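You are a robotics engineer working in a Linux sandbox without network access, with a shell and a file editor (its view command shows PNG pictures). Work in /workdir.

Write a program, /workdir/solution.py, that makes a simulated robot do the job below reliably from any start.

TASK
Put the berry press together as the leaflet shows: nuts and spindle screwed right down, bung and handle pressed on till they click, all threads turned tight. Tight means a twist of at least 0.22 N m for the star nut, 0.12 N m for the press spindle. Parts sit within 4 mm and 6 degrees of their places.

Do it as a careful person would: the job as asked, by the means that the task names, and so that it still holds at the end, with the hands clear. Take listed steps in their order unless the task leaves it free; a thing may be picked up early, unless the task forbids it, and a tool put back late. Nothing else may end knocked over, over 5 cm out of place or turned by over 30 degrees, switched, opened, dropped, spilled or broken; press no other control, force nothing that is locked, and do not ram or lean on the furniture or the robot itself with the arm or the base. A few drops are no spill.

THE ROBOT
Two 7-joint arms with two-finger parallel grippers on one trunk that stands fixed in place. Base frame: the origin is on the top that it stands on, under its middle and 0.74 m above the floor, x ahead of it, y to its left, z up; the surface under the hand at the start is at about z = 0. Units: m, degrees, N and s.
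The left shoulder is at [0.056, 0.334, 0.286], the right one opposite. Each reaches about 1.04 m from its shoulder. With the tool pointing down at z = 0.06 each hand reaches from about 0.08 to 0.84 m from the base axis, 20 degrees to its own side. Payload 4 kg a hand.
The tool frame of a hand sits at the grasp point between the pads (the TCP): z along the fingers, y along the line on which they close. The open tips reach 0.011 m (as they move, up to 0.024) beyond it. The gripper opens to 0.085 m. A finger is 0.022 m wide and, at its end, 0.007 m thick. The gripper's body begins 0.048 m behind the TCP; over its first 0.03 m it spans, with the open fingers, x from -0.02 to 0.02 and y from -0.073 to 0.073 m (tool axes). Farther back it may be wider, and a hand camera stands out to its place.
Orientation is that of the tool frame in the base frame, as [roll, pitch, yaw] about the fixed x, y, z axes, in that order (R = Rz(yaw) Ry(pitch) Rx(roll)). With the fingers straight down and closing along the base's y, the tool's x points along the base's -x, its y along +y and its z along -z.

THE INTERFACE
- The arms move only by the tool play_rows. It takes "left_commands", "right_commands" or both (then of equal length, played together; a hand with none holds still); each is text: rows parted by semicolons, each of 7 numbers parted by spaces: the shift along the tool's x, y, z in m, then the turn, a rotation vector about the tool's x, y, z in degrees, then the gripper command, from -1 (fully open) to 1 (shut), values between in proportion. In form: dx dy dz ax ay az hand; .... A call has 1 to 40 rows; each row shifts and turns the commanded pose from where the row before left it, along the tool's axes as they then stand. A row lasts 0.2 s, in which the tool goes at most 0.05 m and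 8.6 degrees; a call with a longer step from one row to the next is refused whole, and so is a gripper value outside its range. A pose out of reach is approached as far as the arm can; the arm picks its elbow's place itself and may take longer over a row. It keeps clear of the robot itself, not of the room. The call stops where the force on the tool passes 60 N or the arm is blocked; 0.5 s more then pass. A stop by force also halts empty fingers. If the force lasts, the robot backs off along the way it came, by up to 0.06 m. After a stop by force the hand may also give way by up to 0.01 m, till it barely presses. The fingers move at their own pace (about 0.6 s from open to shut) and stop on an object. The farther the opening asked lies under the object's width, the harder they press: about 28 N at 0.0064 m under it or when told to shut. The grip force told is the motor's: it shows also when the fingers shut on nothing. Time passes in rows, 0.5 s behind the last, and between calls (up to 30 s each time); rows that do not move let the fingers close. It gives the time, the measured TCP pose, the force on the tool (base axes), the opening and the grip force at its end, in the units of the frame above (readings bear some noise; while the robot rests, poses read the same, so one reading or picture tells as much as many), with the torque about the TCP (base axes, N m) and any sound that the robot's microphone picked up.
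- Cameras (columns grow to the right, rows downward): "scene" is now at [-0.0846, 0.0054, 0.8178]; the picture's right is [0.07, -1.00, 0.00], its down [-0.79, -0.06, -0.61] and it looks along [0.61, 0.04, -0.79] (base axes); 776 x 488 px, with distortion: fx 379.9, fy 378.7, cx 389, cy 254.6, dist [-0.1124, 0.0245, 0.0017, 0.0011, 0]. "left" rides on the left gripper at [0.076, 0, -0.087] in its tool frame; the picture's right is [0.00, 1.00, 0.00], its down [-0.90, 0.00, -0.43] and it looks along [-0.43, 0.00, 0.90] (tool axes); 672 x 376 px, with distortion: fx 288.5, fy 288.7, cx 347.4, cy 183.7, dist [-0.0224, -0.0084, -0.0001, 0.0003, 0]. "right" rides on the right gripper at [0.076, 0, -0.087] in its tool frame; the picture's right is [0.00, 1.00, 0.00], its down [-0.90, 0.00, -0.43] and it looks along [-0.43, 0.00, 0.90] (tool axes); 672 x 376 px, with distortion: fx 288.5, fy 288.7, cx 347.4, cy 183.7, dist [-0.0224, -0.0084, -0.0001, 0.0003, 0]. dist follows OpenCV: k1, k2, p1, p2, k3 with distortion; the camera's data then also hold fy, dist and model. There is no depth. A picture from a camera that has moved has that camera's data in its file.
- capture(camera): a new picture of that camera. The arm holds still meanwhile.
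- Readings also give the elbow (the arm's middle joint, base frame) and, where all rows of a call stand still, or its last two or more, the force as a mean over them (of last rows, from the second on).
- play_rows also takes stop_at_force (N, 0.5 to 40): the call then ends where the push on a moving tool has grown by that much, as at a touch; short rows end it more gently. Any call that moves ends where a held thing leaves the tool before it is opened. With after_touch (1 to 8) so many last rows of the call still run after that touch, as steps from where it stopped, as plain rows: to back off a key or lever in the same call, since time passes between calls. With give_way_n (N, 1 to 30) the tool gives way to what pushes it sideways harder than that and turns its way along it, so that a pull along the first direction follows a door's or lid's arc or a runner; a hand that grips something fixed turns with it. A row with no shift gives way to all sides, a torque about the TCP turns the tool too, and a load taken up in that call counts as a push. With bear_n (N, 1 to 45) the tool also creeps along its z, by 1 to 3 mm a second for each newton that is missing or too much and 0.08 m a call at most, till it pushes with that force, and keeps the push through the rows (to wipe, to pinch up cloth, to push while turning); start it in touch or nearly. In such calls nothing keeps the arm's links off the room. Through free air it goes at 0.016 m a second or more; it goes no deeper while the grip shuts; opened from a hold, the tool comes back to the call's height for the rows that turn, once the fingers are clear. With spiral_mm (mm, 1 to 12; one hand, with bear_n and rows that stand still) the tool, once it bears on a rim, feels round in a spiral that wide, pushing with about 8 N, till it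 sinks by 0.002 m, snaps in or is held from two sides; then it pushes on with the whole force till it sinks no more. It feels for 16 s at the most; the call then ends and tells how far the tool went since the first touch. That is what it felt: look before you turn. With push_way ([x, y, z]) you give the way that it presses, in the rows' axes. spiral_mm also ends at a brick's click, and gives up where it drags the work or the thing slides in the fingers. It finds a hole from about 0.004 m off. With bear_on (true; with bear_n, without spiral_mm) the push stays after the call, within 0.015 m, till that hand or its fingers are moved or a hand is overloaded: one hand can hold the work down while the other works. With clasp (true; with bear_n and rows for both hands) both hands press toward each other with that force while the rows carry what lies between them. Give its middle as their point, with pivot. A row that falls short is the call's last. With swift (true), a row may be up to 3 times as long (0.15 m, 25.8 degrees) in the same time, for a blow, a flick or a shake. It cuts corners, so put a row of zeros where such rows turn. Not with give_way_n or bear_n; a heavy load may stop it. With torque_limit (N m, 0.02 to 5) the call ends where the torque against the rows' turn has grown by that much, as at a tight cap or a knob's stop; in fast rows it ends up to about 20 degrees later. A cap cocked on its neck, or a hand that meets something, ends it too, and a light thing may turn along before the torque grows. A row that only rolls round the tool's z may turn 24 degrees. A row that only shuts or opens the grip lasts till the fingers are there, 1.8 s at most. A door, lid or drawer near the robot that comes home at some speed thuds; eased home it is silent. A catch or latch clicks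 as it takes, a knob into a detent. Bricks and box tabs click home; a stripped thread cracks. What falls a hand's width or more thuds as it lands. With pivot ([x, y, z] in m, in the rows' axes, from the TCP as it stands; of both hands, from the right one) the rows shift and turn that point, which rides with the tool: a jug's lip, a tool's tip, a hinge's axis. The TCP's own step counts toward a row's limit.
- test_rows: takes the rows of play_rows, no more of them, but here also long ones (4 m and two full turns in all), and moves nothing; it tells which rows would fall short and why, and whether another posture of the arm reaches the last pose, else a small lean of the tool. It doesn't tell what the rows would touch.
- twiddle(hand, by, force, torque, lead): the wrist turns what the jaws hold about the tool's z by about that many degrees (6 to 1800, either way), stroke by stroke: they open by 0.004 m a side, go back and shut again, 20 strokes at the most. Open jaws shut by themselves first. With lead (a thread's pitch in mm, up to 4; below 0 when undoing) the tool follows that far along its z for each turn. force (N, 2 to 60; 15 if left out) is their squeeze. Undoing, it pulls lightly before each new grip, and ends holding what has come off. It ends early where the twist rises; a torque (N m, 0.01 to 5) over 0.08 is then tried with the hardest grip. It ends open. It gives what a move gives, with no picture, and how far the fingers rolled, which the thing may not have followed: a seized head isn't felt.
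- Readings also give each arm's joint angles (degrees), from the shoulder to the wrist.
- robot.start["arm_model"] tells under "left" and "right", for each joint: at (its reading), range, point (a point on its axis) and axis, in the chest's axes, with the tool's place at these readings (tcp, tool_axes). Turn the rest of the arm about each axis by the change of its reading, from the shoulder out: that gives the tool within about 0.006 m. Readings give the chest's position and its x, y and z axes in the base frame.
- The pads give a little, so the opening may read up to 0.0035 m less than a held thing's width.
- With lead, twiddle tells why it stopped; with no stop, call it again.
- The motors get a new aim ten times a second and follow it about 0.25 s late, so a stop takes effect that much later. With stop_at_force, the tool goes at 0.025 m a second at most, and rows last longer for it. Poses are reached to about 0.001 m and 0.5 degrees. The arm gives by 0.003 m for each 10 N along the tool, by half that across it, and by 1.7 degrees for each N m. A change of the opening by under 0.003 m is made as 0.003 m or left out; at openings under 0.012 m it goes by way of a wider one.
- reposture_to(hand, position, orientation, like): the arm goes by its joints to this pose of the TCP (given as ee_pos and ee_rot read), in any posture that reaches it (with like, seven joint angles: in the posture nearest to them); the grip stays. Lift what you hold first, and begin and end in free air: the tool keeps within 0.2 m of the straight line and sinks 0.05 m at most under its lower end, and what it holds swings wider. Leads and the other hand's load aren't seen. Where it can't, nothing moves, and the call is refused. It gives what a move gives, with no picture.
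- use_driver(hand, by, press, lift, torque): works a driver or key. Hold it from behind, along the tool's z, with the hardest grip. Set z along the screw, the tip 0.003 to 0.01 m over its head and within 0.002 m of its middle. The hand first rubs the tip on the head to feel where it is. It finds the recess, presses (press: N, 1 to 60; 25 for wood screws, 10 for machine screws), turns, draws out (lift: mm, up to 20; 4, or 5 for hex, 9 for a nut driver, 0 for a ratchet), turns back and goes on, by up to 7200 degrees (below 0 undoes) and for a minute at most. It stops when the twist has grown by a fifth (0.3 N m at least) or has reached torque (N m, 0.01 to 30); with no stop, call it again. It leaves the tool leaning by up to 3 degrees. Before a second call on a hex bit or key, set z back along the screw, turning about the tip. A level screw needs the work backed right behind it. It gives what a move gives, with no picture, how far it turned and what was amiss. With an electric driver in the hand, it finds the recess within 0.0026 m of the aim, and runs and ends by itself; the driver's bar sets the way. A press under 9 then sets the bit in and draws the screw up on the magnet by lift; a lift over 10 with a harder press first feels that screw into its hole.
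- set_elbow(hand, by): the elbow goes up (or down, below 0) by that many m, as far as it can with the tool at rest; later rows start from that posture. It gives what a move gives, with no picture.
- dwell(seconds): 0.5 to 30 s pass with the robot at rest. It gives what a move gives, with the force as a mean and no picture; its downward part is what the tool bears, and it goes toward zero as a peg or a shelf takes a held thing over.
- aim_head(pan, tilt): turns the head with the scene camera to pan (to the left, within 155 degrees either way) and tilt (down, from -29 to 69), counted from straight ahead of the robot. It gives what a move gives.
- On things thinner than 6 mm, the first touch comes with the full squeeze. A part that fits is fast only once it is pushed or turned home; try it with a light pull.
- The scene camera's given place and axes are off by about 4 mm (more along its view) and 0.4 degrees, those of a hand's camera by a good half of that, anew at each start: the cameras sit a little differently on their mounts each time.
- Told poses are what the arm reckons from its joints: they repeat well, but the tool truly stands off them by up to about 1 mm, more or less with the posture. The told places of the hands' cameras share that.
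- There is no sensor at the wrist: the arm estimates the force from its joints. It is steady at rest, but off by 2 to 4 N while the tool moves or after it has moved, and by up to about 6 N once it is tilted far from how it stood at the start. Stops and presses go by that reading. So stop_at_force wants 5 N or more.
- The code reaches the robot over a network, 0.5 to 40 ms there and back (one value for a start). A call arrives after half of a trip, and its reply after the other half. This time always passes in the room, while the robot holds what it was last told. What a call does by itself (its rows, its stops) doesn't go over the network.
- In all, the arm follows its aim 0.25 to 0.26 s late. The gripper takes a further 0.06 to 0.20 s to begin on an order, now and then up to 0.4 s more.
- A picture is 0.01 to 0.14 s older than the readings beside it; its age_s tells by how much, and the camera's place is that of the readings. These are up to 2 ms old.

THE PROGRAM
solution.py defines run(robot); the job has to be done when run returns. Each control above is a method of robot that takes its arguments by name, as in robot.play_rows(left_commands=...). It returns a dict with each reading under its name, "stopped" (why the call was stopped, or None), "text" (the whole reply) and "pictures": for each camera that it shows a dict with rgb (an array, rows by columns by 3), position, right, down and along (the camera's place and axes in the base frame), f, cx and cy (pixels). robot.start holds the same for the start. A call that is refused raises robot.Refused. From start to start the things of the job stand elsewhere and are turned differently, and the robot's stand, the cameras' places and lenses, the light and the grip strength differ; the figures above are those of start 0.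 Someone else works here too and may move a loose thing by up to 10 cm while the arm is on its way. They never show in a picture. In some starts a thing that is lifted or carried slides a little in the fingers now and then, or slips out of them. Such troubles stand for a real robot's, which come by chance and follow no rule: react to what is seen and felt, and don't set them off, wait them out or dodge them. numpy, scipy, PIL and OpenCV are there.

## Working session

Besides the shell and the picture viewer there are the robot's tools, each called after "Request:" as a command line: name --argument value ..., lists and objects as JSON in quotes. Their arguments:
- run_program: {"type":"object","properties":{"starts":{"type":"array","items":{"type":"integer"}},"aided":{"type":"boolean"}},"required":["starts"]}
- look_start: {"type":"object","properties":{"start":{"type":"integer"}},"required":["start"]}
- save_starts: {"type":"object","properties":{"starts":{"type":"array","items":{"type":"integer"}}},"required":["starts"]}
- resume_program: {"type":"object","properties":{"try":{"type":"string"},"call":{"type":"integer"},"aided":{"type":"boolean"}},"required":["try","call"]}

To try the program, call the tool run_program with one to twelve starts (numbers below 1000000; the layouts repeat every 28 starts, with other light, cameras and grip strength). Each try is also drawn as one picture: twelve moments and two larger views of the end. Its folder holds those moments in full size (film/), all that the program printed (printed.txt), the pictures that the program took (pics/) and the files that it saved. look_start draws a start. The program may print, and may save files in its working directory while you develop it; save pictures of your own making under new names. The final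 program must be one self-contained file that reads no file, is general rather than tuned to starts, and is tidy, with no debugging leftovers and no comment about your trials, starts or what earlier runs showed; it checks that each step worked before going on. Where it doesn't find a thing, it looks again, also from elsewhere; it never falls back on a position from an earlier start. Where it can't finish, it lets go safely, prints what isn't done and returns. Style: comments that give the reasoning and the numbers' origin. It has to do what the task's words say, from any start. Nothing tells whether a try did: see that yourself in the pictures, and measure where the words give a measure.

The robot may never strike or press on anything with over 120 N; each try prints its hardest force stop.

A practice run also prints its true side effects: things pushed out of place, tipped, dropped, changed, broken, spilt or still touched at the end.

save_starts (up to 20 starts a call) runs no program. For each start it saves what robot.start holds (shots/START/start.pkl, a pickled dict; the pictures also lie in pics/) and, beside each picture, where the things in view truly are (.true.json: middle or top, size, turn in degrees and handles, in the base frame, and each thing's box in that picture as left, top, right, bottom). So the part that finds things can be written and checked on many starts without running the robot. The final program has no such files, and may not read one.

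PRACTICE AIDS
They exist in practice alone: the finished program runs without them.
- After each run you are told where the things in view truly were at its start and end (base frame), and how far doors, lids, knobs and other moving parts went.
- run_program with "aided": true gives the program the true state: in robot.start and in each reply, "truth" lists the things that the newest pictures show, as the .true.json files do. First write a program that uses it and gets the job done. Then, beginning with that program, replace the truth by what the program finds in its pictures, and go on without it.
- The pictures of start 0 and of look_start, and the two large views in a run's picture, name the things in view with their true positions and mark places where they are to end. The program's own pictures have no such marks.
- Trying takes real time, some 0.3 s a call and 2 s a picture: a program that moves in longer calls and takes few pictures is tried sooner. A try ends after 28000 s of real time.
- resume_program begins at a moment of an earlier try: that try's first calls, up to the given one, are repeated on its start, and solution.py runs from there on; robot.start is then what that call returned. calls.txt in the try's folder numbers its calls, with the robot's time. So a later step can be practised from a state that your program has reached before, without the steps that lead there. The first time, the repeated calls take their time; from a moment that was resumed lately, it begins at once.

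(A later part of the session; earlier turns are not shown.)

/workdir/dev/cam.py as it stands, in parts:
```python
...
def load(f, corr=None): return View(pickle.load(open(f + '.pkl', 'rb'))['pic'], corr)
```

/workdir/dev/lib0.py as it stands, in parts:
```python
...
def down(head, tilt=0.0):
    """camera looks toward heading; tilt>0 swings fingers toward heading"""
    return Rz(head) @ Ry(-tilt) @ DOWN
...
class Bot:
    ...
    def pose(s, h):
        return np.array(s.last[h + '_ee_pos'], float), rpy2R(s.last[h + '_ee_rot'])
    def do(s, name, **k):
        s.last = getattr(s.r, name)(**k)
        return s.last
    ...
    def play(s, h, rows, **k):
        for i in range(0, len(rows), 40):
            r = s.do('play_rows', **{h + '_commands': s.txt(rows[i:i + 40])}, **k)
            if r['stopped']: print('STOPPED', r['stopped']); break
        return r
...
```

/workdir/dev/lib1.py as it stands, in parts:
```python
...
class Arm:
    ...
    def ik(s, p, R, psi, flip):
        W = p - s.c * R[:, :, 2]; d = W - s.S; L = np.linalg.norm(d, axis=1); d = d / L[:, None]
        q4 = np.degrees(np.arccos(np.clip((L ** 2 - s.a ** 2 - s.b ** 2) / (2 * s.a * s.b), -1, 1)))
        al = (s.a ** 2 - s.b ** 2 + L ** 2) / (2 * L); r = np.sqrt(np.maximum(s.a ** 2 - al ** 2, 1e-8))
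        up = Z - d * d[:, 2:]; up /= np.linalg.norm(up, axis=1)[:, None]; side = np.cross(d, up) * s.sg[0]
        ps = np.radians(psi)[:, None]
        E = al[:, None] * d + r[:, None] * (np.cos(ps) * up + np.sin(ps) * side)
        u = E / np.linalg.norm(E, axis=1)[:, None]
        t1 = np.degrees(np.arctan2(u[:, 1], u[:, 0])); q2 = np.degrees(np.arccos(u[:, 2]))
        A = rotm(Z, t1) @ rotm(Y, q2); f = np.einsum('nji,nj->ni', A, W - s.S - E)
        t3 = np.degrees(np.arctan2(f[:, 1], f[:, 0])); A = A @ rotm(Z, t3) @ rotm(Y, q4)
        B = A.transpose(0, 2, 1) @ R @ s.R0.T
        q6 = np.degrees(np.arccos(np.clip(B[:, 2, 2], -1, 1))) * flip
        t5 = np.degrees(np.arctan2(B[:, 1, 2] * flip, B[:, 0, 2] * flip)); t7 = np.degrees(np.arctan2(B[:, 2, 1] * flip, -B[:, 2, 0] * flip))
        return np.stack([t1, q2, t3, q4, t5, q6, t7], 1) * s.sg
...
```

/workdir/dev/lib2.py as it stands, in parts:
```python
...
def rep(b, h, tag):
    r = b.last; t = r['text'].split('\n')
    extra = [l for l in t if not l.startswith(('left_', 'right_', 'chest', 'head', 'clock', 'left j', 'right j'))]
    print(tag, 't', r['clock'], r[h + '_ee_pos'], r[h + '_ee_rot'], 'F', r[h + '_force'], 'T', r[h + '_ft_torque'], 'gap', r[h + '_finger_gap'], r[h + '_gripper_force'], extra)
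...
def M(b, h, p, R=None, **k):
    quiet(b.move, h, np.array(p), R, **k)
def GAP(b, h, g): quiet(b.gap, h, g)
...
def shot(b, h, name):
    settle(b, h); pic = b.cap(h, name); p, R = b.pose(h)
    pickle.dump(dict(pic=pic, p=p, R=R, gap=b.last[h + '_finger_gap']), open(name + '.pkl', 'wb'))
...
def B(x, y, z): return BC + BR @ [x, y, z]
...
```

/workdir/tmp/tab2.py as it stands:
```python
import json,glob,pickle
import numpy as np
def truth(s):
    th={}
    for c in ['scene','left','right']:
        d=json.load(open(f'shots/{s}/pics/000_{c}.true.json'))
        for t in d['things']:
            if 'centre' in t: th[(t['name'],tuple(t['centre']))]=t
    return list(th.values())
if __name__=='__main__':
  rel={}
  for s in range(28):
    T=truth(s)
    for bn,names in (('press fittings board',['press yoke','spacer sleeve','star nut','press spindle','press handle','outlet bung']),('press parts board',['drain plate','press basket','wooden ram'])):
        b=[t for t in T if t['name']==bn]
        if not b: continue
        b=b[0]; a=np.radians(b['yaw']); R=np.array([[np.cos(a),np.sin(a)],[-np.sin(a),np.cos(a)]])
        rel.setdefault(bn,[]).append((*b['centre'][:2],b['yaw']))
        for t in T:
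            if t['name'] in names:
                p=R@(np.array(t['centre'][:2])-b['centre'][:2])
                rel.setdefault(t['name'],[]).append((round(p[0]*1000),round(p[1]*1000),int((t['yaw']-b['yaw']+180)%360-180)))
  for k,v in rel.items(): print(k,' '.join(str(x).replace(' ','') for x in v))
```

Request:
resume_program --try "016_start0" --call 335

```text
start 0: the program ran to its end; ended at 905 s after 31 calls; force stops 0; side effects: none; picture: runs/017_start0/film.png
truly, at the start (base frame, m): berry press base middle [0.462, 0.033, 0.089], turned 97.0 degrees; drain plate middle [0.643, -0.177, 0.024], turned -88.0 degrees; press basket middle [0.682, -0.336, 0.052], turned -51.0 degrees; wooden ram middle [0.43, -0.251, 0.055], turned -146.0 degrees; press yoke middle [0.529, 0.319, 0.02], turned 97.0 degrees; spacer sleeve middle [0.436, 0.231, 0.075], turned 95.0 degrees; spacer sleeve middle [0.43, 0.3, 0.075], turned 95.0 degrees; star nut middle [0.635, 0.249, 0.02], turned 95.0 degrees; star nut middle [0.661, 0.322, 0.02], turned -131.0 degrees; press spindle middle [0.434, 0.421, 0.021], turned -64.0 degrees; press handle middle [0.554, 0.483, 0.021], turned -34.0 degrees; outlet bung middle [0.583, 0.365, 0.018], turned 51.0 degrees; berry press leaflet middle [0.202, -0.041, 0.133], turned 101.0 degrees; press fittings board middle [0.526, 0.349, 0.02], turned 95.0 degrees; press parts board middle [0.538, -0.266, 0.005], turned 96.0 degrees
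truly, at the end (base frame, m): berry press base middle [0.462, 0.033, 0.089], turned 97.0 degrees; drain plate middle [0.444, 0.032, 0.037], turned -90.0 degrees; press basket middle [0.443, 0.032, 0.071], turned -52.0 degrees; wooden ram middle [0.443, 0.03, 0.098], turned -146.0 degrees; press yoke middle [0.444, 0.031, 0.161], turned 97.0 degrees; spacer sleeve middle [0.433, 0.116, 0.084], turned 95.0 degrees; spacer sleeve middle [0.454, -0.053, 0.084], turned 91.0 degrees; star nut middle [0.434, 0.115, 0.177], turned 63.0 degrees; star nut middle [0.455, -0.053, 0.177], turned 135.0 degrees; press spindle middle [0.444, 0.031, 0.19], turned 25.0 degrees; press handle middle [0.444, 0.031, 0.234], turned -82.0 degrees; outlet bung middle [0.52, 0.04, 0.046], turned -167.0 degrees; press parts board middle [0.538, -0.266, 0.005], turned 96.0 degrees; berry press leaflet middle [0.202, -0.041, 0.133], turned 101.0 degrees; yellow t-shirt middle [0.279, -0.568, 0.032], its own corners (two of the hem, then the upper outer ends) [[0.275, -0.489, 0.001], [0.283, -0.561, 0.001], [0.181, -0.617, 0.001], [0.356, -0.513, 0.001]], the middle of its top edge [0.257, -0.652, 0.005], 21% lying open
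 grip t 878.5 [0.5604, 0.5017, 0.0369] [179.9, -0.2, -38.1] F [-0.4, 0.0, 1.5] T [0.09, 0.0, -0.08] gap 0.0 22.6 []
up t 881.6 [0.5618, 0.5009, 0.3365] [179.9, -0.4, -38.2] F [-0.4, -1.3, 0.2] T [0.28, 0.03, -0.05] gap 0.0 22.9 []
  fine 2 [-0.1  0.2 -0.5]
handle above t 890.0 [0.4433, 0.0315, 0.2815] [180.0, 0.4, -82.8] F [-1.0, -0.2, 0.3] T [0.2, -0.01, 0.05] gap 0.0 22.4 []
handle down t 891.5 [0.4434, 0.0314, 0.2704] [180.0, 0.4, -82.8] F [-0.3, 0.7, 2.5] T [0.03, 0.09, 0.02] gap 0.0 22.3 ["stopped in row 5 (left hand): the force on the tool changed by as much as was asked; the commanded pose now lies on the row's line, as far along as the tool got"]
   expected z 0.252
bear10 t 895.1 [0.4434, 0.031, 0.2703] [-179.9, -0.1, -83.3] F [-3.0, 0.2, 9.9] T [0.26, -0.18, 0.08] gap 0.0 17.7 []
bear15 t 897.6 [0.4434, 0.0309, 0.2703] [-179.8, -0.1, -83.3] F [-3.7, 1.2, 14.9] T [0.3, -0.15, 0.08] gap 0.0 17.9 []
bear25 t 900.1 [0.4434, 0.0309, 0.2702] [-179.6, -0.1, -83.3] F [-5.4, 2.9, 25.4] T [0.38, -0.08, 0.08] gap 0.0 17.1 []
```

```bash
cd /workdir; cat > dev/e13.py <<'EOF'
def run(robot):
    b = Bot(robot); h = 'left'; b.grip[h] = 1; b.last = robot.play_rows(left_commands='0 0 0 0 0 0 1')
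    p, R = b.pose(h); shot(b, h, 'above'); rep(b, h, 'above')
    M(b, h, p - [0, 0, .04], R, step=.005, stop_at_force=6); rep(b, h, 'touch'); shot(b, h, 'touch')
    for f in (6, 9, 12, 15, 20, 28):
        b.play(h, [[0] * 6 + [1]] * 6, bear_n=f); rep(b, h, 'bear%d' % f)
    shot(b, h, 'in')
    M(b, h, b.pose(h)[0] + [0, 0, .004], R, step=.001, stop_at_force=5); rep(b, h, 'pull')
    print(b.last.keys())
    GAP(b, h, .045); p, R = b.pose(h); M(b, h, p + [0, 0, .1], R); shot(b, h, 'handle_done')
    # how much twist a nut takes
    R = down(97); p = B(.085, 0, .166 + .027)
    M(b, h, [p[0], p[1], .33], R); GAP(b, h, .05); R = down(63+90-60); M(b, h, [p[0], p[1], .33], R); M(b, h, p, R, stop_at_force=8); rep(b, h, 'nut')
    for t in (.35, .5, .7, 1.0, 1.4):
        r = b.do('twiddle', hand=h, by=60, force=15, lead=1.5, torque=t); rep(b, h, 'tw%.2f' % t)
EOF
cat dev/lib0.py dev/lib1.py dev/lib2.py dev/e13.py > solution.py
```

```text
(no output)
```

Request:
resume_program --try "016_start0" --call 323

```text
start 0: the program ran to its end; ended at 958 s after 28 calls; force stops 0; side effects: press nut0 is still touched; picture: runs/018_start0/film.png
truly, at the start (base frame, m): berry press base middle [0.462, 0.033, 0.089], turned 97.0 degrees; drain plate middle [0.643, -0.177, 0.024], turned -88.0 degrees; press basket middle [0.682, -0.336, 0.052], turned -51.0 degrees; wooden ram middle [0.43, -0.251, 0.055], turned -146.0 degrees; press yoke middle [0.529, 0.319, 0.02], turned 97.0 degrees; spacer sleeve middle [0.436, 0.231, 0.075], turned 95.0 degrees; spacer sleeve middle [0.43, 0.3, 0.075], turned 95.0 degrees; star nut middle [0.635, 0.249, 0.02], turned 95.0 degrees; star nut middle [0.661, 0.322, 0.02], turned -131.0 degrees; press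 spindle middle [0.434, 0.421, 0.021], turned -64.0 degrees; press handle middle [0.554, 0.483, 0.021], turned -34.0 degrees; outlet bung middle [0.583, 0.365, 0.018], turned 51.0 degrees; berry press leaflet middle [0.202, -0.041, 0.133], turned 101.0 degrees; press fittings board middle [0.526, 0.349, 0.02], turned 95.0 degrees; press parts board middle [0.538, -0.266, 0.005], turned 96.0 degrees
truly, at the end (base frame, m): berry press base middle [0.46, 0.032, 0.089], turned 99.0 degrees; drain plate middle [0.442, 0.031, 0.037], turned -88.0 degrees; press basket middle [0.441, 0.031, 0.071], turned -50.0 degrees; wooden ram middle [0.441, 0.029, 0.098], turned -145.0 degrees; press yoke middle [0.442, 0.029, 0.161], turned 99.0 degrees; spacer sleeve middle [0.429, 0.114, 0.084], turned 97.0 degrees; spacer sleeve middle [0.454, -0.054, 0.084], turned 93.0 degrees; star nut middle [0.429, 0.114, 0.177], turned 56.0 degrees; star nut middle [0.455, -0.054, 0.177], turned 137.0 degrees; press spindle middle [0.442, 0.029, 0.191], turned 139.0 degrees; press handle middle [0.442, 0.029, 0.235], turned 31.0 degrees; outlet bung middle [0.518, 0.041, 0.046], turned -166.0 degrees; berry press leaflet middle [0.202, -0.041, 0.133], turned 101.0 degrees; press parts board middle [0.538, -0.266, 0.005], turned 96.0 degrees; press fittings board middle [0.526, 0.349, 0.02], turned 95.0 degrees; yellow t-shirt middle [0.279, -0.568, 0.032], its own corners (two of the hem, then the upper outer ends) [[0.275, -0.489, 0.001], [0.283, -0.561, 0.001], [0.181, -0.617, 0.001], [0.356, -0.513, 0.001]], the middle of its top edge [0.257, -0.652, 0.005], 21% lying open
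.5 []
bear9 t 864.0 [0.4431, 0.0313, 0.2539] [-179.9, -0.4, -82.9] F [-1.7, -2.3, 8.9] T [0.15, -0.04, -0.07] gap 0.024 28.1 []
bear12 t 865.8 [0.4432, 0.0313, 0.2538] [-179.9, -0.4, -82.9] F [-2.0, -2.0, 10.8] T [0.16, -0.02, -0.06] gap 0.024 28.0 []
bear15 t 867.5 [0.4433, 0.0312, 0.2538] [-179.8, -0.4, -82.9] F [-2.4, -1.3, 14.1] T [0.18, 0.02, -0.06] gap 0.024 28.1 []
bear20 t 869.1 [0.4436, 0.031, 0.2536] [-179.6, -0.5, -82.9] F [-3.5, -0.3, 19.2] T [0.17, 0.0, -0.06] gap 0.024 27.8 []
bear28 t 870.9 [0.443, 0.0306, 0.2488] [-179.5, -0.5, -82.9] F [-4.5, 1.5, 23.5] T [-0.02, 0.0, -0.17] gap 0.024 27.4 ['heard: snap']
pull t 872.9 [0.4429, 0.0307, 0.2488] [-179.6, -0.7, -83.0] F [0.5, -3.6, 1.4] T [0.18, 0.05, -0.08] gap 0.024 27.9 ["stopped in row 2 (left hand): the force on the tool changed by as much as was asked; the commanded pose now lies on the row's line, as far along as the tool got"]
dict_keys(['stopped', 'text', 'clock', 'left_ee_pos', 'left_ee_rot', 'left_force', 'left_ft_torque', 'left_finger_gap', 'left_gripper_force', 'left_joint angles', 'left_elbow', 'right_ee_pos', 'right_ee_rot', 'right_force', 'right_ft_torque', 'right_finger_gap', 'right_gripper_force', 'right_joint angles', 'right_elbow', "left joints allow a turn about the tool's z of", 'chest position', 'chest axes', 'head pan, tilt', 'stopped in row 2 (left hand)', 'pictures'])
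nut t 884.8 [0.4328, 0.1161, 0.1933] [179.9, 0.4, -87.1] F [-1.0, -0.7, 2.2] T [0.15, -0.08, 0.09] gap 0.05 0.0 []
tw0.35 t 896.7 [0.4333, 0.1163, 0.1931] [-179.9, 0.5, -88.1] F [-0.5, -0.3, 1.1] T [0.21, -0.01, -0.05] gap 0.0544 0.1 ['fingers rolled: 1.0', 'strokes: 2', 'stopped: the twist at the wrist rose to the torque asked for']
tw0.50 t 909.6 [0.4335, 0.1161, 0.1934] [179.9, 0.5, -91.7] F [0.9, -0.9, 1.0] T [0.23, 0.26, -0.11] gap 0.0548 0.1 ['fingers rolled: 31.0', 'strokes: 2', 'stopped: the twist at the wrist rose to the torque asked for']
tw0.70 t 925.2 [0.4345, 0.1169, 0.1938] [179.9, 0.3, -122.4] F [-1.5, -0.6, 0.4] T [0.18, -0.17, -0.02] gap 0.0548 0.0 ['fingers rolled: 48.0', 'strokes: 2', 'stopped: the twist at the wrist rose to the torque asked for']
tw1.00 t 932.7 [0.4504, 0.116, 0.1924] [179.7, -0.2, 177.9] F [3.1, 1.4, -1.4] T [0.27, 0.07, 0.11] gap 0.0472 0.0 ['fingers rolled: 60.0', 'strokes: 1']
tw1.40 t 958.4 [0.4464, 0.0902, 0.1905] [179.9, 0.1, 134.2] F [0.3, -0.9, 0.7] T [0.18, 0.08, -0.02] gap 0.0 20.6 ['fingers rolled: 41.0', 'strokes: 1', 'stopped: the grip shut on nothing']
```

```bash
cd /workdir; python3 - <<'EOF'
import sys; sys.path.insert(0,'tmp')
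from tab2 import truth
import pickle,cv2,numpy as np
from collections import Counter
c=Counter()
for s in range(28):
    T=truth(s)
    for t in T: c[t['name']]+=1
print(c)
for s in range(28):
    T=truth(s); o=''
    for t in T:
        if t['name'] in('berry press leaflet','citrus press','press fittings board','press parts board','berry press base'): o+=' %s %s %d'%(t['name'].split()[-2][:4]+t['name'].split()[-1][:4],np.round(t['centre'][:2],2).tolist(),t['yaw'])
    print(s,o)
ims=[pickle.load(open(f'shots/{s}/start.pkl','rb'))['pictures']['scene']['rgb'][:,:,::-1] for s in (1,2,3,5)]
cv2.imwrite('tmp/a.png',np.vstack([np.hstack(ims[:2]),np.hstack(ims[2:])]))
EOF
```

```text
Counter({'spacer sleeve': 56, 'star nut': 56, 'berry press base': 28, 'drain plate': 28, 'press basket': 28, 'wooden ram': 28, 'press yoke': 28, 'press spindle': 28, 'press handle': 28, 'outlet bung': 28, 'berry press leaflet': 28, 'press parts board': 28, 'press fittings board': 23, 'citrus press lever': 3})
0  presbase [0.46, 0.03] 97 presleaf [0.2, -0.04] 101 fittboar [0.53, 0.35] 95 partboar [0.54, -0.27] 96
1  presbase [0.53, 0.07] 144 presleaf [0.38, 0.3] 48 partboar [0.33, -0.14] 43 fittboar [0.75, 0.28] 45
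2  presbase [0.44, 0.02] -88 fittboar [0.54, 0.33] 87 presleaf [0.2, -0.02] 85 partboar [0.54, -0.28] 90
3  presbase [0.52, -0.01] 88 fittboar [0.49, 0.32] 99 presleaf [0.17, -0.04] 90 partboar [0.48, -0.32] 90
4  presbase [0.47, -0.01] -50 presleaf [0.24, 0.24] 46 fittboar [0.68, 0.23] 39 partboar [0.26, -0.2] 46
5  presbase [0.53, 0.08] -22 presleaf [0.29, 0.23] 53 partboar [0.34, -0.15] 49 fittboar [0.77, 0.29] 43
6  presbase [0.44, 0.02] 137 presleaf [0.28, 0.26] 47 partboar [0.26, -0.21] 45 fittboar [0.68, 0.2] 45
7  presbase [0.49, 0.11] 49 partboar [0.33, -0.14] 45 presleaf [0.33, 0.31] 56 fittboar [0.74, 0.3] 46
8  presbase [0.5, 0.1] 47 presleaf [0.28, 0.2] 47 partboar [0.33, -0.14] 45 fittboar [0.74, 0.29] 44
9  presbase [0.55, 0.06] 124 partboar [0.33, -0.14] 45 presleaf [0.25, 0.18] 47 fittboar [0.76, 0.28] 48
10  presbase [0.56, 0.07] -37 partboar [0.32, -0.14] 43 presleaf [0.25, 0.24] 52
11  presbase [0.53, 0.04] 12 fittboar [0.54, 0.32] 90 partboar [0.54, -0.26] 96 presleaf [0.2, 0.05] 83
12  presbase [0.52, 0.09] 33 partboar [0.33, -0.15] 43 presleaf [0.26, 0.25] 44 fittboar [0.77, 0.29] 54
13  presbase [0.53, -0.06] 18 fittboar [0.51, 0.24] 85 partboar [0.48, -0.36] 94 presleaf [0.18, -0.04] 94
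14  presbase [0.53, 0.08] -142 presleaf [0.3, 0.3] 37 partboar [0.34, -0.16] 52
15  presbase [0.53, 0.1] 46 presleaf [0.38, 0.35] 38 partboar [0.32, -0.13] 44 fittboar [0.77, 0.28] 37
16  presbase [0.51, -0.06] 19 fittboar [0.48, 0.22] 90 presleaf [0.16, -0.03] 89 partboar [0.47, -0.37] 89
17  presbase [0.51, 0.1] 52 presleaf [0.32, 0.28] 45 partboar [0.3, -0.14] 44 fittboar [0.74, 0.3] 41
18  presbase [0.52, 0.08] -144 presleaf [0.4, 0.38] 45 partboar [0.34, -0.16] 50 fittboar [0.76, 0.27] 45
19  presbase [0.56, 0.04] -66 presleaf [0.29, 0.28] 52 partboar [0.33, -0.14] 45
20  presbase [0.49, 0.04] 88 partboar [0.55, -0.27] 87 fittboar [0.52, 0.32] 90 presleaf [0.21, -0.04] 93
21  presbase [0.43, 0.08] 85 fittboar [0.48, 0.39] 84 presleaf [0.17, -0.03] 89 partboar [0.48, -0.22] 90
22  presbase [0.49, 0.12] 45 partboar [0.32, -0.14] 43 presleaf [0.27, 0.2] 43 fittboar [0.74, 0.3] 49
23  presbase [0.47, 0.02] -175 presleaf [0.23, 0.02] 90 partboar [0.57, -0.28] 92 fittboar [0.55, 0.33] 92
24  presbase [0.56, 0.06] -31 presleaf [0.36, 0.36] 40 partboar [0.32, -0.13] 44
25  presbase [0.49, -0.01] 5 fittboar [0.48, 0.28] 90 partboar [0.5, -0.31] 101 presleaf [0.16, -0.04] 93
26  presbase [0.5, 0.08] 47 presleaf [0.31, 0.28] 51 partboar [0.31, -0.14] 50
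27  presbase [0.55, 0.07] 121 presleaf [0.29, 0.3] 55 partboar [0.33, -0.14] 45 fittboar [0.75, 0.28] 45
```

View /workdir/tmp/a.png

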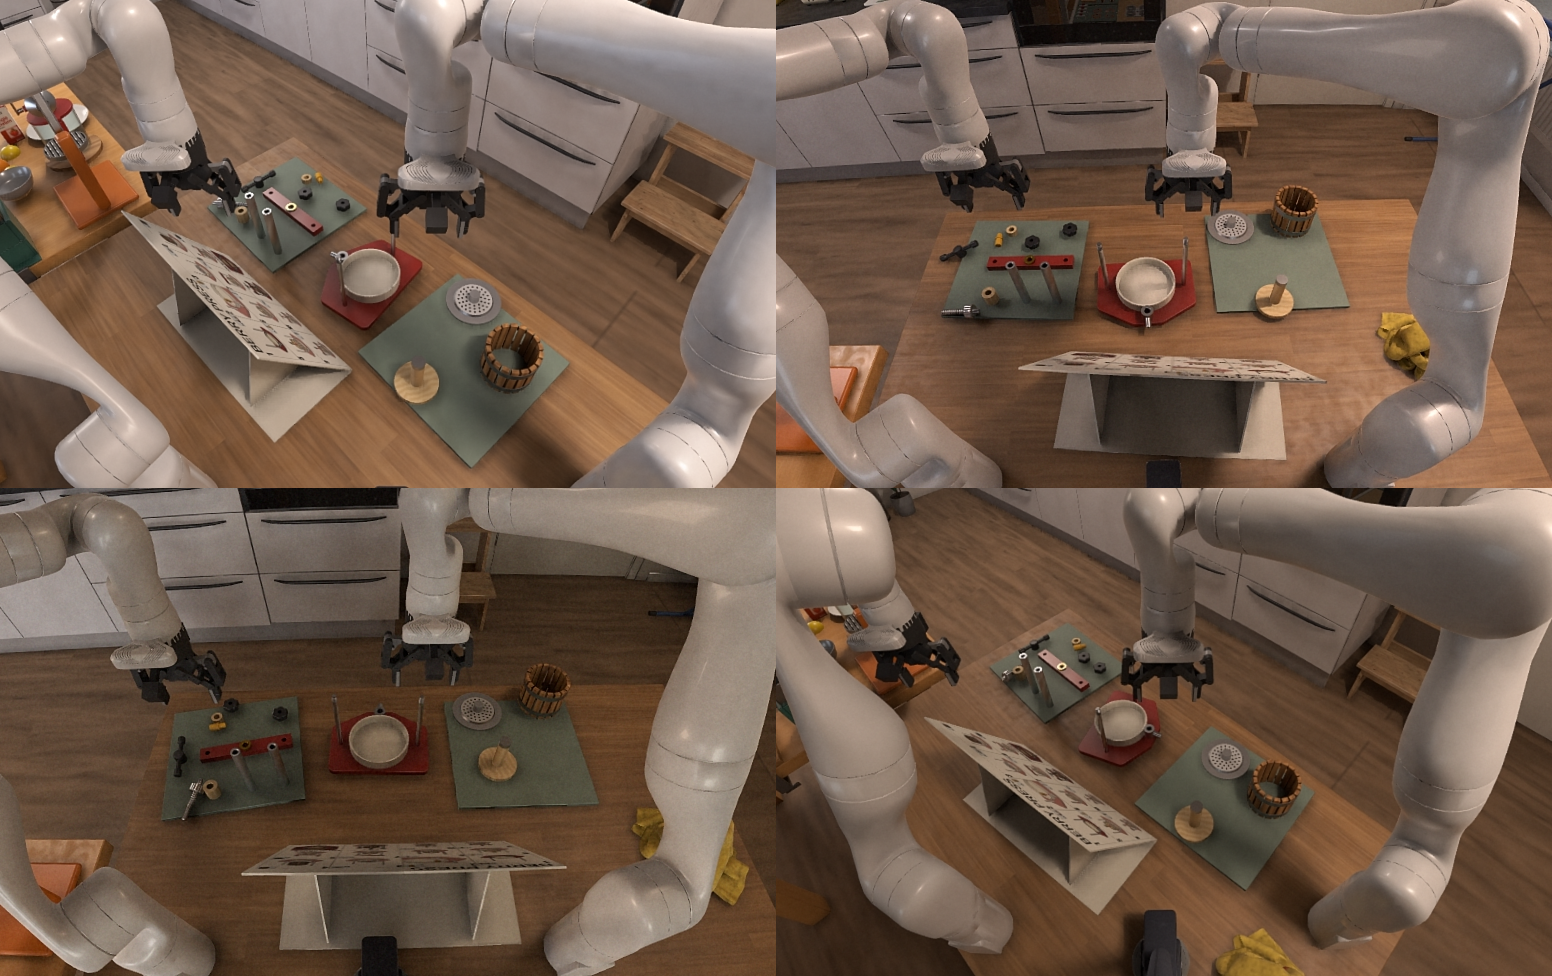

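```bash
cd /workdir; df -h . | tail -1; ls runs/012_start0/pics | head -4; cat runs/012_start0/pics/$(ls runs/012_start0/pics | grep json | tail -1); cat tmp/fing4.py | head -60; python3 - <<'EOF'
import sys; sys.path.insert(0,'tmp')
from tab2 import truth
import pickle
for s in range(28):
    for t in truth(s):
        if 'lever' in t['name']: print(s,t['centre'],t['size'])
st=pickle.load(open('shots/0/start.pkl','rb'))
print(st['arm_model']['left'])
EOF
```

```text
/dev/vda        252G  1.9G   80G   3% /
059_right.json
059_right.png
066_right.json
066_right.png
{"position": [0.443, 0.0417, 0.3861], "right": [-0.9928, -0.1197, 0.0026], "down": [-0.1069, 0.8958, 0.4316], "along": [-0.054, 0.4282, -0.9021], "f": 288.5, "cx": 347.4, "cy": 183.7, "fy": 288.7, "dist": [-0.0224, -0.0084, -0.0001, 0.0003, 0], "model": "radial", "age_s": 0.034}exec(open('dev/g0.py').read())
import pickle
from scipy.optimize import least_squares
np.set_printoptions(linewidth=200,suppress=True,precision=2)
def pad_edges(G):
    y0,th,w,zt,wt,xo,zb,sp=np.array(G)*MM; zc=.004; P=[];D=[]
    for s in(-1,1):
        for a,b in (((wt,y0+.001,zt),(wt,y0+th-.001,zt)),((wt*.8,y0,zt),(-wt*.8,y0,zt)),((-w,y0,zc-.002),(-w,y0,zb+.004)),((w,y0+.002,zb),(w,y0+th-.001,zb)),((w,y0+th,zc-.002),(w,y0+th,zb+.002))):
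            a=(np.array(a)+[xo,sp*(zt-a[2])/.0375,0])*[1,s,1]; b=(np.array(b)+[xo,sp*(zt-b[2])/.0375,0])*[1,s,1]; n=10
            P.append(a+np.outer((np.arange(n)+.5)/n,b-a)); D.append(np.tile(unit(b-a),(n,1)))
    return np.concatenate(P),np.concatenate(D)
G=np.array([42.8,7.1,10.7,10.4,9.1,0,-27.,0])
V=[]
for s in range(28):
    st=pickle.load(open(f'shots/{s}/start.pkl','rb'))
    for h in('left','right'): V.append(View(st['pictures'][h],CAMT))
SIG=np.array([.0015]*3+[.003]*3)
def fitone(v,G):
    P,D=pad_edges(G); best=None
    # coarse: shifts
    gx=np.arange(-5,5.1,.5)*MM; cand=np.array([(a,b,c,0,0,0) for a in gx for b in gx for c in(-.003,-.0015,0,.0015,.003)])
    v.T=CAMT; uv,n,s,g=v.profile(P,D,24); g=g/(g+15)
    sc=[]
    for c in cand:
        v.T=CAMT@pose(p=c[:3]); o=((v.project(P)-uv)*n).sum(1); sc.append(g[np.arange(len(g)),np.clip(np.round((o-s[0])*2).astype(int),0,len(s)-1)].mean())
    c=cand[np.argmax(sc)]
    for reach in(3,2,2):
        v.T=CAMT@twist(c); uv,n,s,g=v.profile(P,D,reach); off,w=peaks(s,g,reach)
        def f(c):
            v.T=CAMT@twist(c); return np.r_[np.sqrt(w)*(((v.project(P)-uv)*n).sum(1)-off),c/SIG*0.7]
        c=least_squares(f,c,loss='cauchy',f_scale=0.7,x_scale=SIG).x
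    v.T=CAMT@twist(c); return c,uv,n,off,w
for it in range(5):
    F=[fitone(v,G) for v in V]; C=np.array([f[0] for f in F])
    C0=C-C.mean(0)
    def f(x):
        P,D=pad_edges(x); o=[]
        for k,(v,(c,uv,n,off,w)) in enumerate(zip(V,F)):
            v.T=CAMT@twist(C0[k]); o+=[np.sqrt(w)*(((v.project(P)-uv)*n).sum(1)-off)]
        return np.concatenate(o+[(x-G)*.01])
    r=least_squares(f,G,loss='cauchy',f_scale=.7); G=r.x
    print(G,'mean',C.mean(0)*[1e3,1e3,1e3,57,57,57],'sd',C.std(0)*[1e3,1e3,1e3,57,57,57],np.median(np.abs(r.fun)))
print(C[:2]*[1e3,1e3,1e3,57,57,57])
L=pickle.load(open('runs/008_start0/log.pkl','rb'))
for l in L[::3]: print(l[0],fitone(View(l[4],CAMT),G)[0]*[1e3,1e3,1e3,57,57,57])Traceback (most recent call last):
  File "<stdin>", line 6, in <module>
KeyError: 'size'
```

```bash
cd /workdir; python3 - <<'EOF'
import sys; sys.path.insert(0,'tmp')
from tab2 import truth
import pickle
for s in range(28):
    for t in truth(s):
        if 'lever' in t['name']: print(s,{k:v for k,v in t.items() if k!='box'})
st=pickle.load(open('shots/0/start.pkl','rb'))
print(st['arm_model']['left'])
EOF
grep -n "def draw" -A14 tmp/meas.py | head -40
```

```text
7 {'name': 'citrus press lever', 'centre': [0.772, 0.786, 0.386], 'handles': [[0.78, 0.794, 0.49]], 'moves': 'turns', 'axis': [0.71, -0.71, 0.0], 'pivot': [0.75, 0.764, 0.249], 'now': 80.0, 'shut_open': [80.0, 0.0]}
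15 {'name': 'citrus press lever', 'centre': [0.772, 0.786, 0.386], 'handles': [[0.78, 0.794, 0.49]], 'moves': 'turns', 'axis': [0.71, -0.71, 0.0], 'pivot': [0.75, 0.764, 0.249], 'now': 80.0, 'shut_open': [80.0, 0.0]}
22 {'name': 'citrus press lever', 'centre': [0.772, 0.786, 0.386], 'handles': [[0.78, 0.794, 0.49]], 'moves': 'turns', 'axis': [0.71, -0.71, 0.0], 'pivot': [0.75, 0.764, 0.249], 'now': 80.0, 'shut_open': [80.0, 0.0]}
{'at': [-45.38, 30.88, -82.73, 84.42, 30.58, 91.03, 144.58], 'range': [[-175.0, 175.0], [-126.0, 126.0], [-175.0, 175.0], [2.0, 145.0], [-175.0, 175.0], [-117.0, 117.0], [-175.0, 175.0]], 'point': [[0.06, 0.33, -0.1283], [0.0562, 0.3338, 0.0], [0.1275, 0.4151, 0.1806], [0.2001, 0.4876, 0.3644], [0.3665, 0.362, 0.3715], [0.4526, 0.3004, 0.3735], [0.4525, 0.3001, 0.2061]], 'axis': [[0.0, 0.0, -1.0], [-0.7118, 0.7024, 0.0], [0.3605, 0.3654, 0.8582], [0.5078, 0.6949, -0.5092], [0.8137, -0.5809, 0.0187], [0.5811, 0.8139, -0.0005], [0.0004, -0.0009, -1.0]], 'slides': [False, False, False, False, False, False, False], 'tcp': [0.4526, 0.2999, 0.064], 'tool_axes': [[-1.0, 0.0017, -0.0004], [0.0017, 1.0, -0.0009], [0.0004, -0.0009, -1.0]]}
9:def draw(v,sh,T,S=3,pad=12):
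10-    eye=apply(inverse(T),v.T[None,:3,3])[0]; P,D=sh.alledges(eye); uv=v.project(apply(T,P[sh.visible(eye,P)]))
11-    lo=np.maximum(uv.min(0)-pad,0).astype(int); hi=np.minimum(uv.max(0)+pad,[671,375]).astype(int)
12-    S=min(6,440/max(hi-lo))
13-    im=cv2.resize(v.tone[lo[1]:hi[1],lo[0]:hi[0],::-1].astype(np.uint8),None,fx=S,fy=S,interpolation=cv2.INTER_CUBIC)
14-    for q in uv: cv2.circle(im,tuple(((q-lo+.5)*S-.5).round().astype(int)),1,(0,255,0),-1)
15-    return cv2.copyMakeBorder(im,0,450-im.shape[0],0,450-im.shape[1],0)
16-def measure(make,G,T,names,free=(0,1,2,3,4,5),reaches=(8,6,4,3,2,2,2),fixed=(),vs=.0005):
17-    V=[lv(n) for n in names]; K=[k for k in G if k not in fixed]; G=dict(G); G0=dict(G); dv=np.zeros((len(V),3))
18-    for it,reach in enumerate(reaches):
19-        sh=make(**G); obs=[]
20-        for v,d in zip(V,dv):
21-            v.T=v.T0@pose(p=d); eye=apply(inverse(T),v.T[None,:3,3])[0]; P,D=sh.alledges(eye); m=sh.visible(eye,P); uv=v.project(apply(T,P))
22-            m&=(uv[:,0]>3)&(uv[:,0]<668)&(uv[:,1]>3)&(uv[:,1]<372)&~((uv[:,1]>226)&(np.abs(uv[:,0]-347)>88))
23-            uv,n,s,g=v.profile(apply(T,P[m]),D[m]@T[:3,:3].T,reach); off,w=peaks(s,g,reach); obs.append((eye,m,uv,n,off,w))
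```

```bash
mkdir -p /workdir/src; cd /workdir; cat > src/s1_geometry.py <<'EOF'
"""Puts the berry press together, in the order of its leaflet.

Every thing has a small solid model. The hand cameras place the models by their edges and colours;
grips, handovers and arm paths are then planned against those models. Each step is checked by feel
(depth, snap, twist) and by a picture, and is tried again if it has failed.
Lengths are metres and angles degrees, except in the models, which are written in millimetres.
"""
import functools
import itertools
import math

import cv2
import numpy as np
from scipy.spatial.transform import Rotation

MM = 0.001
X, Y, Z = EYE = np.eye(3)


# ---------------------------------------------------------------------------------------------------
# Geometry. A pose is a 4 x 4 matrix; most helpers also take stacks of them.

def norm(v):
    return np.linalg.norm(v, axis=-1)


def unit(v):
    v = np.asarray(v, float)
    return v / np.maximum(norm(v), 1e-12)[..., None]


def turn(axis, degrees):
    """Rotation matrices about one unit axis (Rodrigues' formula)."""
    a, K = np.radians(degrees)[..., None, None], np.cross(EYE, axis)
    return EYE + np.sin(a) * K + (1 - np.cos(a)) * (K @ K)


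def pose(R=EYE, p=(0, 0, 0)):
    R, p = np.asarray(R, float), np.asarray(p, float)
    T = np.zeros(np.broadcast_shapes(R.shape[:-2], p.shape[:-1]) + (4, 4))
    T[..., :3, :3], T[..., :3, 3], T[..., 3, 3] = R, p, 1
    return T


def inverse(T):
    back = np.swapaxes(T[..., :3, :3], -1, -2)
    return pose(back, -(back @ T[..., :3, 3:])[..., 0])


def apply(T, points):
    return points @ np.swapaxes(T[..., :3, :3], -1, -2) + T[..., None, :3, 3]


def shifted(T, by):
    return pose(p=by) @ T


def nudge(v):
    """The pose of a shift v[:3] and a rotation vector v[3:] in radians."""
    return pose(Rotation.from_rotvec(v[3:]).as_matrix(), v[:3])


def angle(a, b):
    return np.degrees(np.arccos(np.clip((unit(a) * unit(b)).sum(-1), -1, 1)))


def swing(a, b):
    """The smallest rotation that takes direction a to direction b."""
    axis = np.cross(a, b)
    return turn(unit(axis if norm(axis) > 1e-9 else np.cross(a, (0.6, 0.8, 0))), angle(a, b))


def between(A, B, shares):
    """Poses on the straight line from A to B."""
    way = Rotation.from_matrix(A[:3, :3].T @ B[:3, :3]).as_rotvec()
    return pose(A[:3, :3] @ Rotation.from_rotvec(np.outer(shares, way)).as_matrix(),
                A[:3, 3] + np.outer(shares, B[:3, 3] - A[:3, 3]))


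def ring(count):
    a = np.linspace(0, 2 * np.pi, count, endpoint=False)
    return np.c_[np.cos(a), np.sin(a), np.zeros(count)]


def box(x0, x1, y0, y1):
    return [(x0, y0), (x1, y0), (x1, y1), (x0, y1)]


class Solid:
    """A cone frustum (radius r, or r to r1) or a convex prism (outline), from z0 to z1, in mm.

    It may have a round bore; `at` and `axes` place it in its thing. `rims` and `sides` say which of
    its edges show in a picture, and `colour` names its paint (None: bare steel, which mirrors).
    """

    def __init__(self, z0, z1, r=None, r1=None, outline=None, bore=0, at=(0, 0, 0), axes=EYE,
                 rims=(0, 1), sides=True, colour=None):
        self.z, self.bore, self.T = np.array([z0, z1]) * MM, bore * MM, pose(axes, np.array(at) * MM)
        self.rims, self.sides, self.colour, self.round = rims, sides, colour, outline is None
        if self.round:
            self.r = np.array([r, r1 or r]) * MM
        else:
            self.corners = np.c_[outline, np.zeros(len(outline))] * MM
            self.normals = unit(np.cross(np.roll(self.corners, -1, 0) - self.corners, Z))
            self.normals *= np.sign((self.corners[0] - self.corners.mean(0)) @ self.normals[0])
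            self.offsets = (self.normals * self.corners).sum(1)

    def distance(self, points):
        """Signed distance of points from the surface, below 0 inside."""
        p = (points - self.T[:3, 3]) @ self.T[:3, :3]
        z, radius = p[..., 2], np.hypot(p[..., 0], p[..., 1])
        side = radius - np.interp(z, self.z, self.r) if self.round else (p @ self.normals.T - self.offsets).max(-1)
        if self.bore:
            side = np.maximum(side, self.bore - radius)
        end = np.maximum(self.z[0] - z, z - self.z[1])
        return np.where((side > 0) & (end > 0), np.hypot(side, end), np.maximum(side, end))

    @staticmethod
    def line(a, b, step):
        count = max(1, round(norm(b - a) / step))
        return a + np.outer((np.arange(count) + 0.5) / count, b - a), np.tile(unit(b - a), (count, 1))

    @staticmethod
    def circle(r, z, step):
        spokes = ring(max(12, round(2 * np.pi * r / step)))
        return spokes * r + z * Z, np.cross(Z, spokes)

    def rim(self, z, step):
        if self.round:
            return [self.circle(np.interp(z, self.z, self.r), z, step)]
        corners = self.corners + z * Z
        return [self.line(a, b, step) for a, b in zip(corners, np.roll(corners, -1, 0))]

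    def edges(self, eye, step):
        """Points on the rims and on the contour as seen from `eye`, and the edges' directions there."""
        found = [(np.zeros((0, 3)), np.zeros((0, 3)))]
        for z in self.z[list(self.rims)]:
            found += self.rim(z, step) + ([self.circle(self.bore, z, step)] if self.bore else [])
        eye = (eye - self.T[:3, 3]) @ self.T[:3, :3] * (1, 1, 0)
        if self.sides and self.round and norm(eye) > 1.2 * self.r[0]:
            grazing = math.degrees(math.acos(self.r[0] / norm(eye)))
            for spoke in turn(Z, (-grazing, grazing)) @ unit(eye):
                found.append(self.line(*(np.outer(self.r, spoke) + np.outer(self.z, Z)), step))
        elif self.sides and not self.round:
            facing = self.normals @ eye > self.offsets
            for corner in self.corners[facing != np.roll(facing, 1)]:
                found.append(self.line(*(corner + np.outer(self.z, Z)), step))
        points, directions = map(np.concatenate, zip(*found))
        return apply(self.T, points), directions @ self.T[:3, :3].T

    def surface(self, step):
        """Points about `step` apart all over the outside."""
        layers = []
        for z in np.linspace(*self.z, math.ceil(np.ptp(self.z) / step) + 1):
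            layers += [points for points, _ in self.rim(z, step)] + ([] if self.round else [self.corners + z * Z])
        low, high = np.concatenate(layers).min(0), np.concatenate(layers).max(0)
        spans = (np.linspace(a, b, math.ceil((b - a) / step) + 1)[1:-1] for a, b in zip(low[:2], high[:2]))
        ends = apply(self.T, np.array(list(itertools.product(*spans, self.z))).reshape(-1, 3))
        return np.r_[apply(self.T, np.concatenate(layers)), ends[self.distance(ends) < 1e-6]]


class Shape:
    """A union of solids. `step` (mm) is the spacing of its edge points."""

    def __init__(self, solids, step=2):
        self.solids, self.step = solids, step * MM
        self.points = np.concatenate([s.surface(max(0.006, 2 * self.step)) for s in solids])
        self.low, self.high = self.points.min(0), self.points.max(0)
        self.middle, self.size = (self.low + self.high) / 2, norm(self.high - self.low)

    def distance(self, points, far=1.0):
        """Signed distance of points from the shape; those beyond `far` just get that value."""
        near = ((points > self.low - far) & (points < self.high + far)).all(-1)
        result = np.full(near.shape, far)
        if near.any():
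            result[near] = np.min([s.distance(points[near]) for s in self.solids], 0).clip(max=far)
        return result

    def hides(self, points, eye):
        """Whether the shape stands between points and the eye: each ray is probed for 0.3 m."""
        reach = np.r_[0, np.geomspace(1, 40, 20), 47:300:7] * MM
        rays = points[:, None] + unit(eye - points)[:, None] * reach[:, None]
        return (self.distance(rays, 1e-4) < -0.2 * MM).any(1)

    def edges(self, eye):
        """The edge points that show from `eye`, and the edges' directions there."""
        points, directions = map(np.concatenate, zip(*[s.edges(eye, self.step) for s in self.solids]))
        shown = ~self.hides(points, eye)
        return points[shown], directions[shown]
EOF
cat > src/s3_arm.py <<'EOF'


# ---------------------------------------------------------------------------------------------------
# The robot's own shape and kinematics.

OPEN = 0.085
DOWN = np.diag([-1.0, 1.0, -1.0])  # fingers straight down, camera looking along the base's x
ACROSS = np.c_[Y, Z, X]  # axes of a solid that is drawn in the y-z plane and runs along x
# The hand camera's nominal mount, as the task gives it: 25.5 degrees off the fingers' direction.
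MOUNT = pose(turn(Y, -25.47) @ turn(Z, 90), (0.0757, 0, -0.0867))


def tip(gap):
    """How far the finger tips reach past the TCP: they swing on 57 mm links, 11 mm open to 24 mm shut."""
    return math.sqrt(0.057 ** 2 - (gap / 2 - 0.0055) ** 2) - 0.033


@functools.lru_cache(None)
def gripper(gap_mm):
    """The hand at an opening, in the tool frame: (the two fingers, all that is behind them)."""
    half, end = gap_mm / 2, tip(gap_mm * MM) / MM
    knuckle = np.interp(gap_mm, (0, 85), (62, 69)), np.interp(gap_mm, (0, 85), (-64, -87))
    pad = [(half, end), (half + 7, end), (half + 7, end - 37.5), (half, end - 37.5)]
    finger = box(half + 7, half + 14, end - 45, end - 6)
    links = [(half + 3, end - 39), (half + 15, end - 35), (half + 32, end - 47), knuckle, (38, -93), (5, -80)]
    fingers = [Solid(-11, 11, outline=np.multiply(o, (s, 1)), axes=ACROSS) for o in (pad, finger) for s in (1, -1)]
    body = [Solid(-19.5, 19.5, outline=np.multiply(links, (s, 1)), axes=ACROSS) for s in (1, -1)]
    body += [Solid(-70, -48, outline=box(-20, 20, -20, 20)), Solid(-140, -70, 40), Solid(-260, -140, 47),
             Solid(-105, -70, outline=box(40, 94, -16, 16)),  # the camera
             Solid(-115, -80, outline=box(-60, -35, -17, 17)), Solid(-170, -140, outline=box(30, 75, -47, 47))]
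    return Shape(fingers, 2), Shape(body, 6)


def hand_at(gap):
    return gripper(round(min(max(gap, 0), OPEN) / MM))


class Arm:
    """Kinematics of one 7-joint arm, for stacks of postures."""

    RADIUS = 0.06  # of the links at their thickest, the joints

    def __init__(self, start, side):
        model, chest = start["arm_model"][side], np.array(start["chest position"])
        self.at, self.range = np.array(model["at"]), np.array(model["range"])
        self.pivots, self.axes = np.array(model["point"]) + chest, unit(model["axis"])
        self.tool = pose(Rotation.from_matrix(np.array(model["tool_axes"]).T).as_matrix(), model["tcp"] + chest)
        # With all joints at 0 the arm stands straight up: that gives its lengths and each joint's sense.
        places, tools, axes = (v[0] for v in self.forward(np.zeros((1, 7))))
        self.shoulder = np.r_[places[0, :2], places[1, 2]]
        self.upper, self.fore, self.hand = np.diff(np.r_[places[1::2, 2], tools[2, 3]])
        self.sense = np.sign([axis @ way for axis, way in zip(axes, (Z, Y, Z, Y, Z, Y, Z))])
        self.upright, self.outward = tools[:3, :3], np.sign(self.shoulder[1])

    def forward(self, q):
        """The joints' places, the tool's pose and the joints' axes."""
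        T, places, axes = np.tile(np.eye(4), (len(q), 1, 1)), [], []
        for pivot, axis, change in zip(self.pivots, self.axes, (q - self.at).T):
            places.append(T[:, :3, :3] @ pivot + T[:, :3, 3])
            axes.append(T[:, :3, :3] @ axis)
            R = turn(axis, change)
            T = T @ pose(R, pivot - R @ pivot)
        return np.stack(places, 1), T @ self.tool, np.stack(axes, 1)

    def ideal(self, T, swivel, flip):
        """Joint angles of an arm without sideways offsets. Swivel 0 is elbow up, above 0 it goes outward."""
        wrist = T[:, :3, 3] - self.hand * T[:, :3, 2] - self.shoulder
        span, way = norm(wrist), unit(wrist)
        bend = np.degrees(np.arccos(np.clip(
            (span ** 2 - self.upper ** 2 - self.fore ** 2) / (2 * self.upper * self.fore), -1, 1)))
        along = np.minimum((self.upper ** 2 - self.fore ** 2 + span ** 2) / (2 * span), self.upper - 1e-6)
        up, a = unit(Z - way * way[:, 2:]), np.radians(swivel)[:, None]
        elbow = along[:, None] * way + np.sqrt(self.upper ** 2 - along ** 2)[:, None] * (
            np.cos(a) * up + np.sin(a) * np.cross(up, way) * self.outward)

        def bearing(v):
            return np.degrees(np.arctan2(v[:, 1], v[:, 0]))

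        pan, lift = bearing(elbow), angle(elbow, Z)
        R = turn(Z, pan) @ turn(Y, lift)
        roll = bearing(np.einsum("nji,nj->ni", R, wrist - elbow))
        W = np.swapaxes(R @ turn(Z, roll) @ turn(Y, bend), 1, 2) @ T[:, :3, :3] @ self.upright.T
        return np.c_[pan, lift, roll, bend, bearing(W[:, :, 2] * flip[:, None]), angle(W[:, :, 2], Z) * flip,
                     bearing(W[:, 2] * (-1, 1, 1) * flip[:, None])] * self.sense

    def solve(self, T, swivel, flip):
        """Joint angles for poses. A second pass makes up for the real links' offsets of a few mm."""
        miss = T[:, :3, 3] - self.forward(self.ideal(T, swivel, flip))[1][:, :3, 3]
        return self.ideal(shifted(T, miss), swivel, flip)

    def strain(self, q):
        """A cost that grows near the joints' ends and the stretched elbow; infinite within 8 degrees of them."""
        room = np.minimum(q - self.range[:, 0], self.range[:, 1] - q)
        return np.where(room.min(-1) < 8, np.inf, (np.maximum(0, 35 - room) ** 2).sum(-1) / 10)

    def postures(self, T):
        """For each pose a choice of postures, and a cost of each that favours a high elbow."""
        swivel, flip = np.array(list(itertools.product((-15, 5, 25, 45, 65), (1, -1)))).T
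        q = self.solve(np.repeat(T, len(flip), 0), np.tile(swivel, len(T)), np.tile(flip, len(T)))
        q = q.reshape(len(T), len(flip), 7)
        return q, self.strain(q) + 1.5 * np.abs(swivel - 10)

    def follow(self, q, T):
        """The postures at poses T if the arm goes there from posture q with its elbow kept as it is."""
        _, elbow, wrist = self.forward(q[None])[0][0, 1::2] - self.shoulder
        way = unit(wrist)
        up = unit(Z - way * way[2])
        swivel = math.degrees(math.atan2(elbow @ np.cross(up, way) * self.outward, elbow @ up))
        return self.solve(T, np.full(len(T), swivel), np.full(len(T), np.sign(q[5] * self.sense[5])))

    def spine(self, q):
        """Points along the upper arm, the forearm and the wrist."""
        shoulder, elbow, wrist, flange = np.moveaxis(self.forward(q)[0][:, (1, 3, 5, 6), None], 1, 0)
        share = np.linspace(0.125, 1, 8)[:, None]
        return np.concatenate([shoulder + share * (elbow - shoulder), elbow + share * (wrist - elbow),
                               wrist + share[2:6:2] * (flange - wrist)], 1)
EOF
cat > tmp/t1.py <<'EOF'
exec(open('src/s1_geometry.py').read()+open('src/s3_arm.py').read())
import pickle,time
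np.set_printoptions(linewidth=200,suppress=True,precision=4)
st=pickle.load(open('shots/0/start.pkl','rb'))
print(MOUNT)
for h in('left','right'):
    a=Arm(st,h); print(a.shoulder,a.upper,a.fore,a.hand,a.sense)
    rng=np.random.default_rng(0); n=2000
    T=pose(turn(Z,rng.uniform(0,360,n))@turn(Y,rng.uniform(-40,40,n))@DOWN, np.c_[rng.uniform(.3,.8,n),rng.uniform(-.4,.4,n),rng.uniform(0,.35,n)])
    t=time.time(); q,c=a.postures(T); print(time.time()-t)
    i=c.argmin(1); ok=np.isfinite(c.min(1)); qq=q[np.arange(n),i][ok]; F=a.forward(qq)[1]
    print(ok.mean(),np.percentile(norm(F[:,:3,3]-T[ok,:3,3]),[50,99,100]),np.abs(F[:,:3,:3]-T[ok,:3,:3]).max())
    q0=np.array(st[h+'_joint angles']); T0=pose(Rotation.from_euler('xyz',st[h+'_ee_rot'],degrees=True).as_matrix(),st[h+'_ee_pos'])
    print(a.follow(q0,T0[None]),q0)
f,b=hand_at(.085); print(len(f.points),len(b.points),f.low,f.high,b.low,b.high)
EOF
python3 tmp/t1.py
```

```text
[[ 0.     -0.9028 -0.43    0.0757]
 [ 1.      0.      0.      0.    ]
 [ 0.     -0.43    0.9028 -0.0867]
 [ 0.      0.      0.      1.    ]]
[0.0599 0.3299 0.2857] 0.42080578512328876 0.31438976597781565 0.30950030010638474 [-1.  1.  1.  1.  1.  1.  1.]
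0.08063244819641113
0.591 [0.     0.003  0.0055] 0.00044066059571243196
[[-45.3472  31.1332 -82.8902  84.2197  30.7948  91.2374 144.5028]] [-45.4  30.9 -82.7  84.4  30.6  91.  144.6]
[ 0.0599 -0.3301  0.2857] 0.42077389947719374 0.3143537311219058 0.3095005078792441 [ 1.  1. -1.  1. -1.  1. -1.]
0.06808662414550781
0.603 [0.     0.0035 0.0052] 0.000253401243346474
[[ 26.216   13.4683 -17.3071  85.1904   3.9404  81.8776 136.2678]] [ 29.2  13.1 -13.4  85.3   3.   81.8 137.2]
408 1268 [-0.011  -0.0565 -0.0346] [0.011  0.0565 0.0104] [-0.06   -0.0745 -0.26  ] [ 0.094   0.0745 -0.0246]
```

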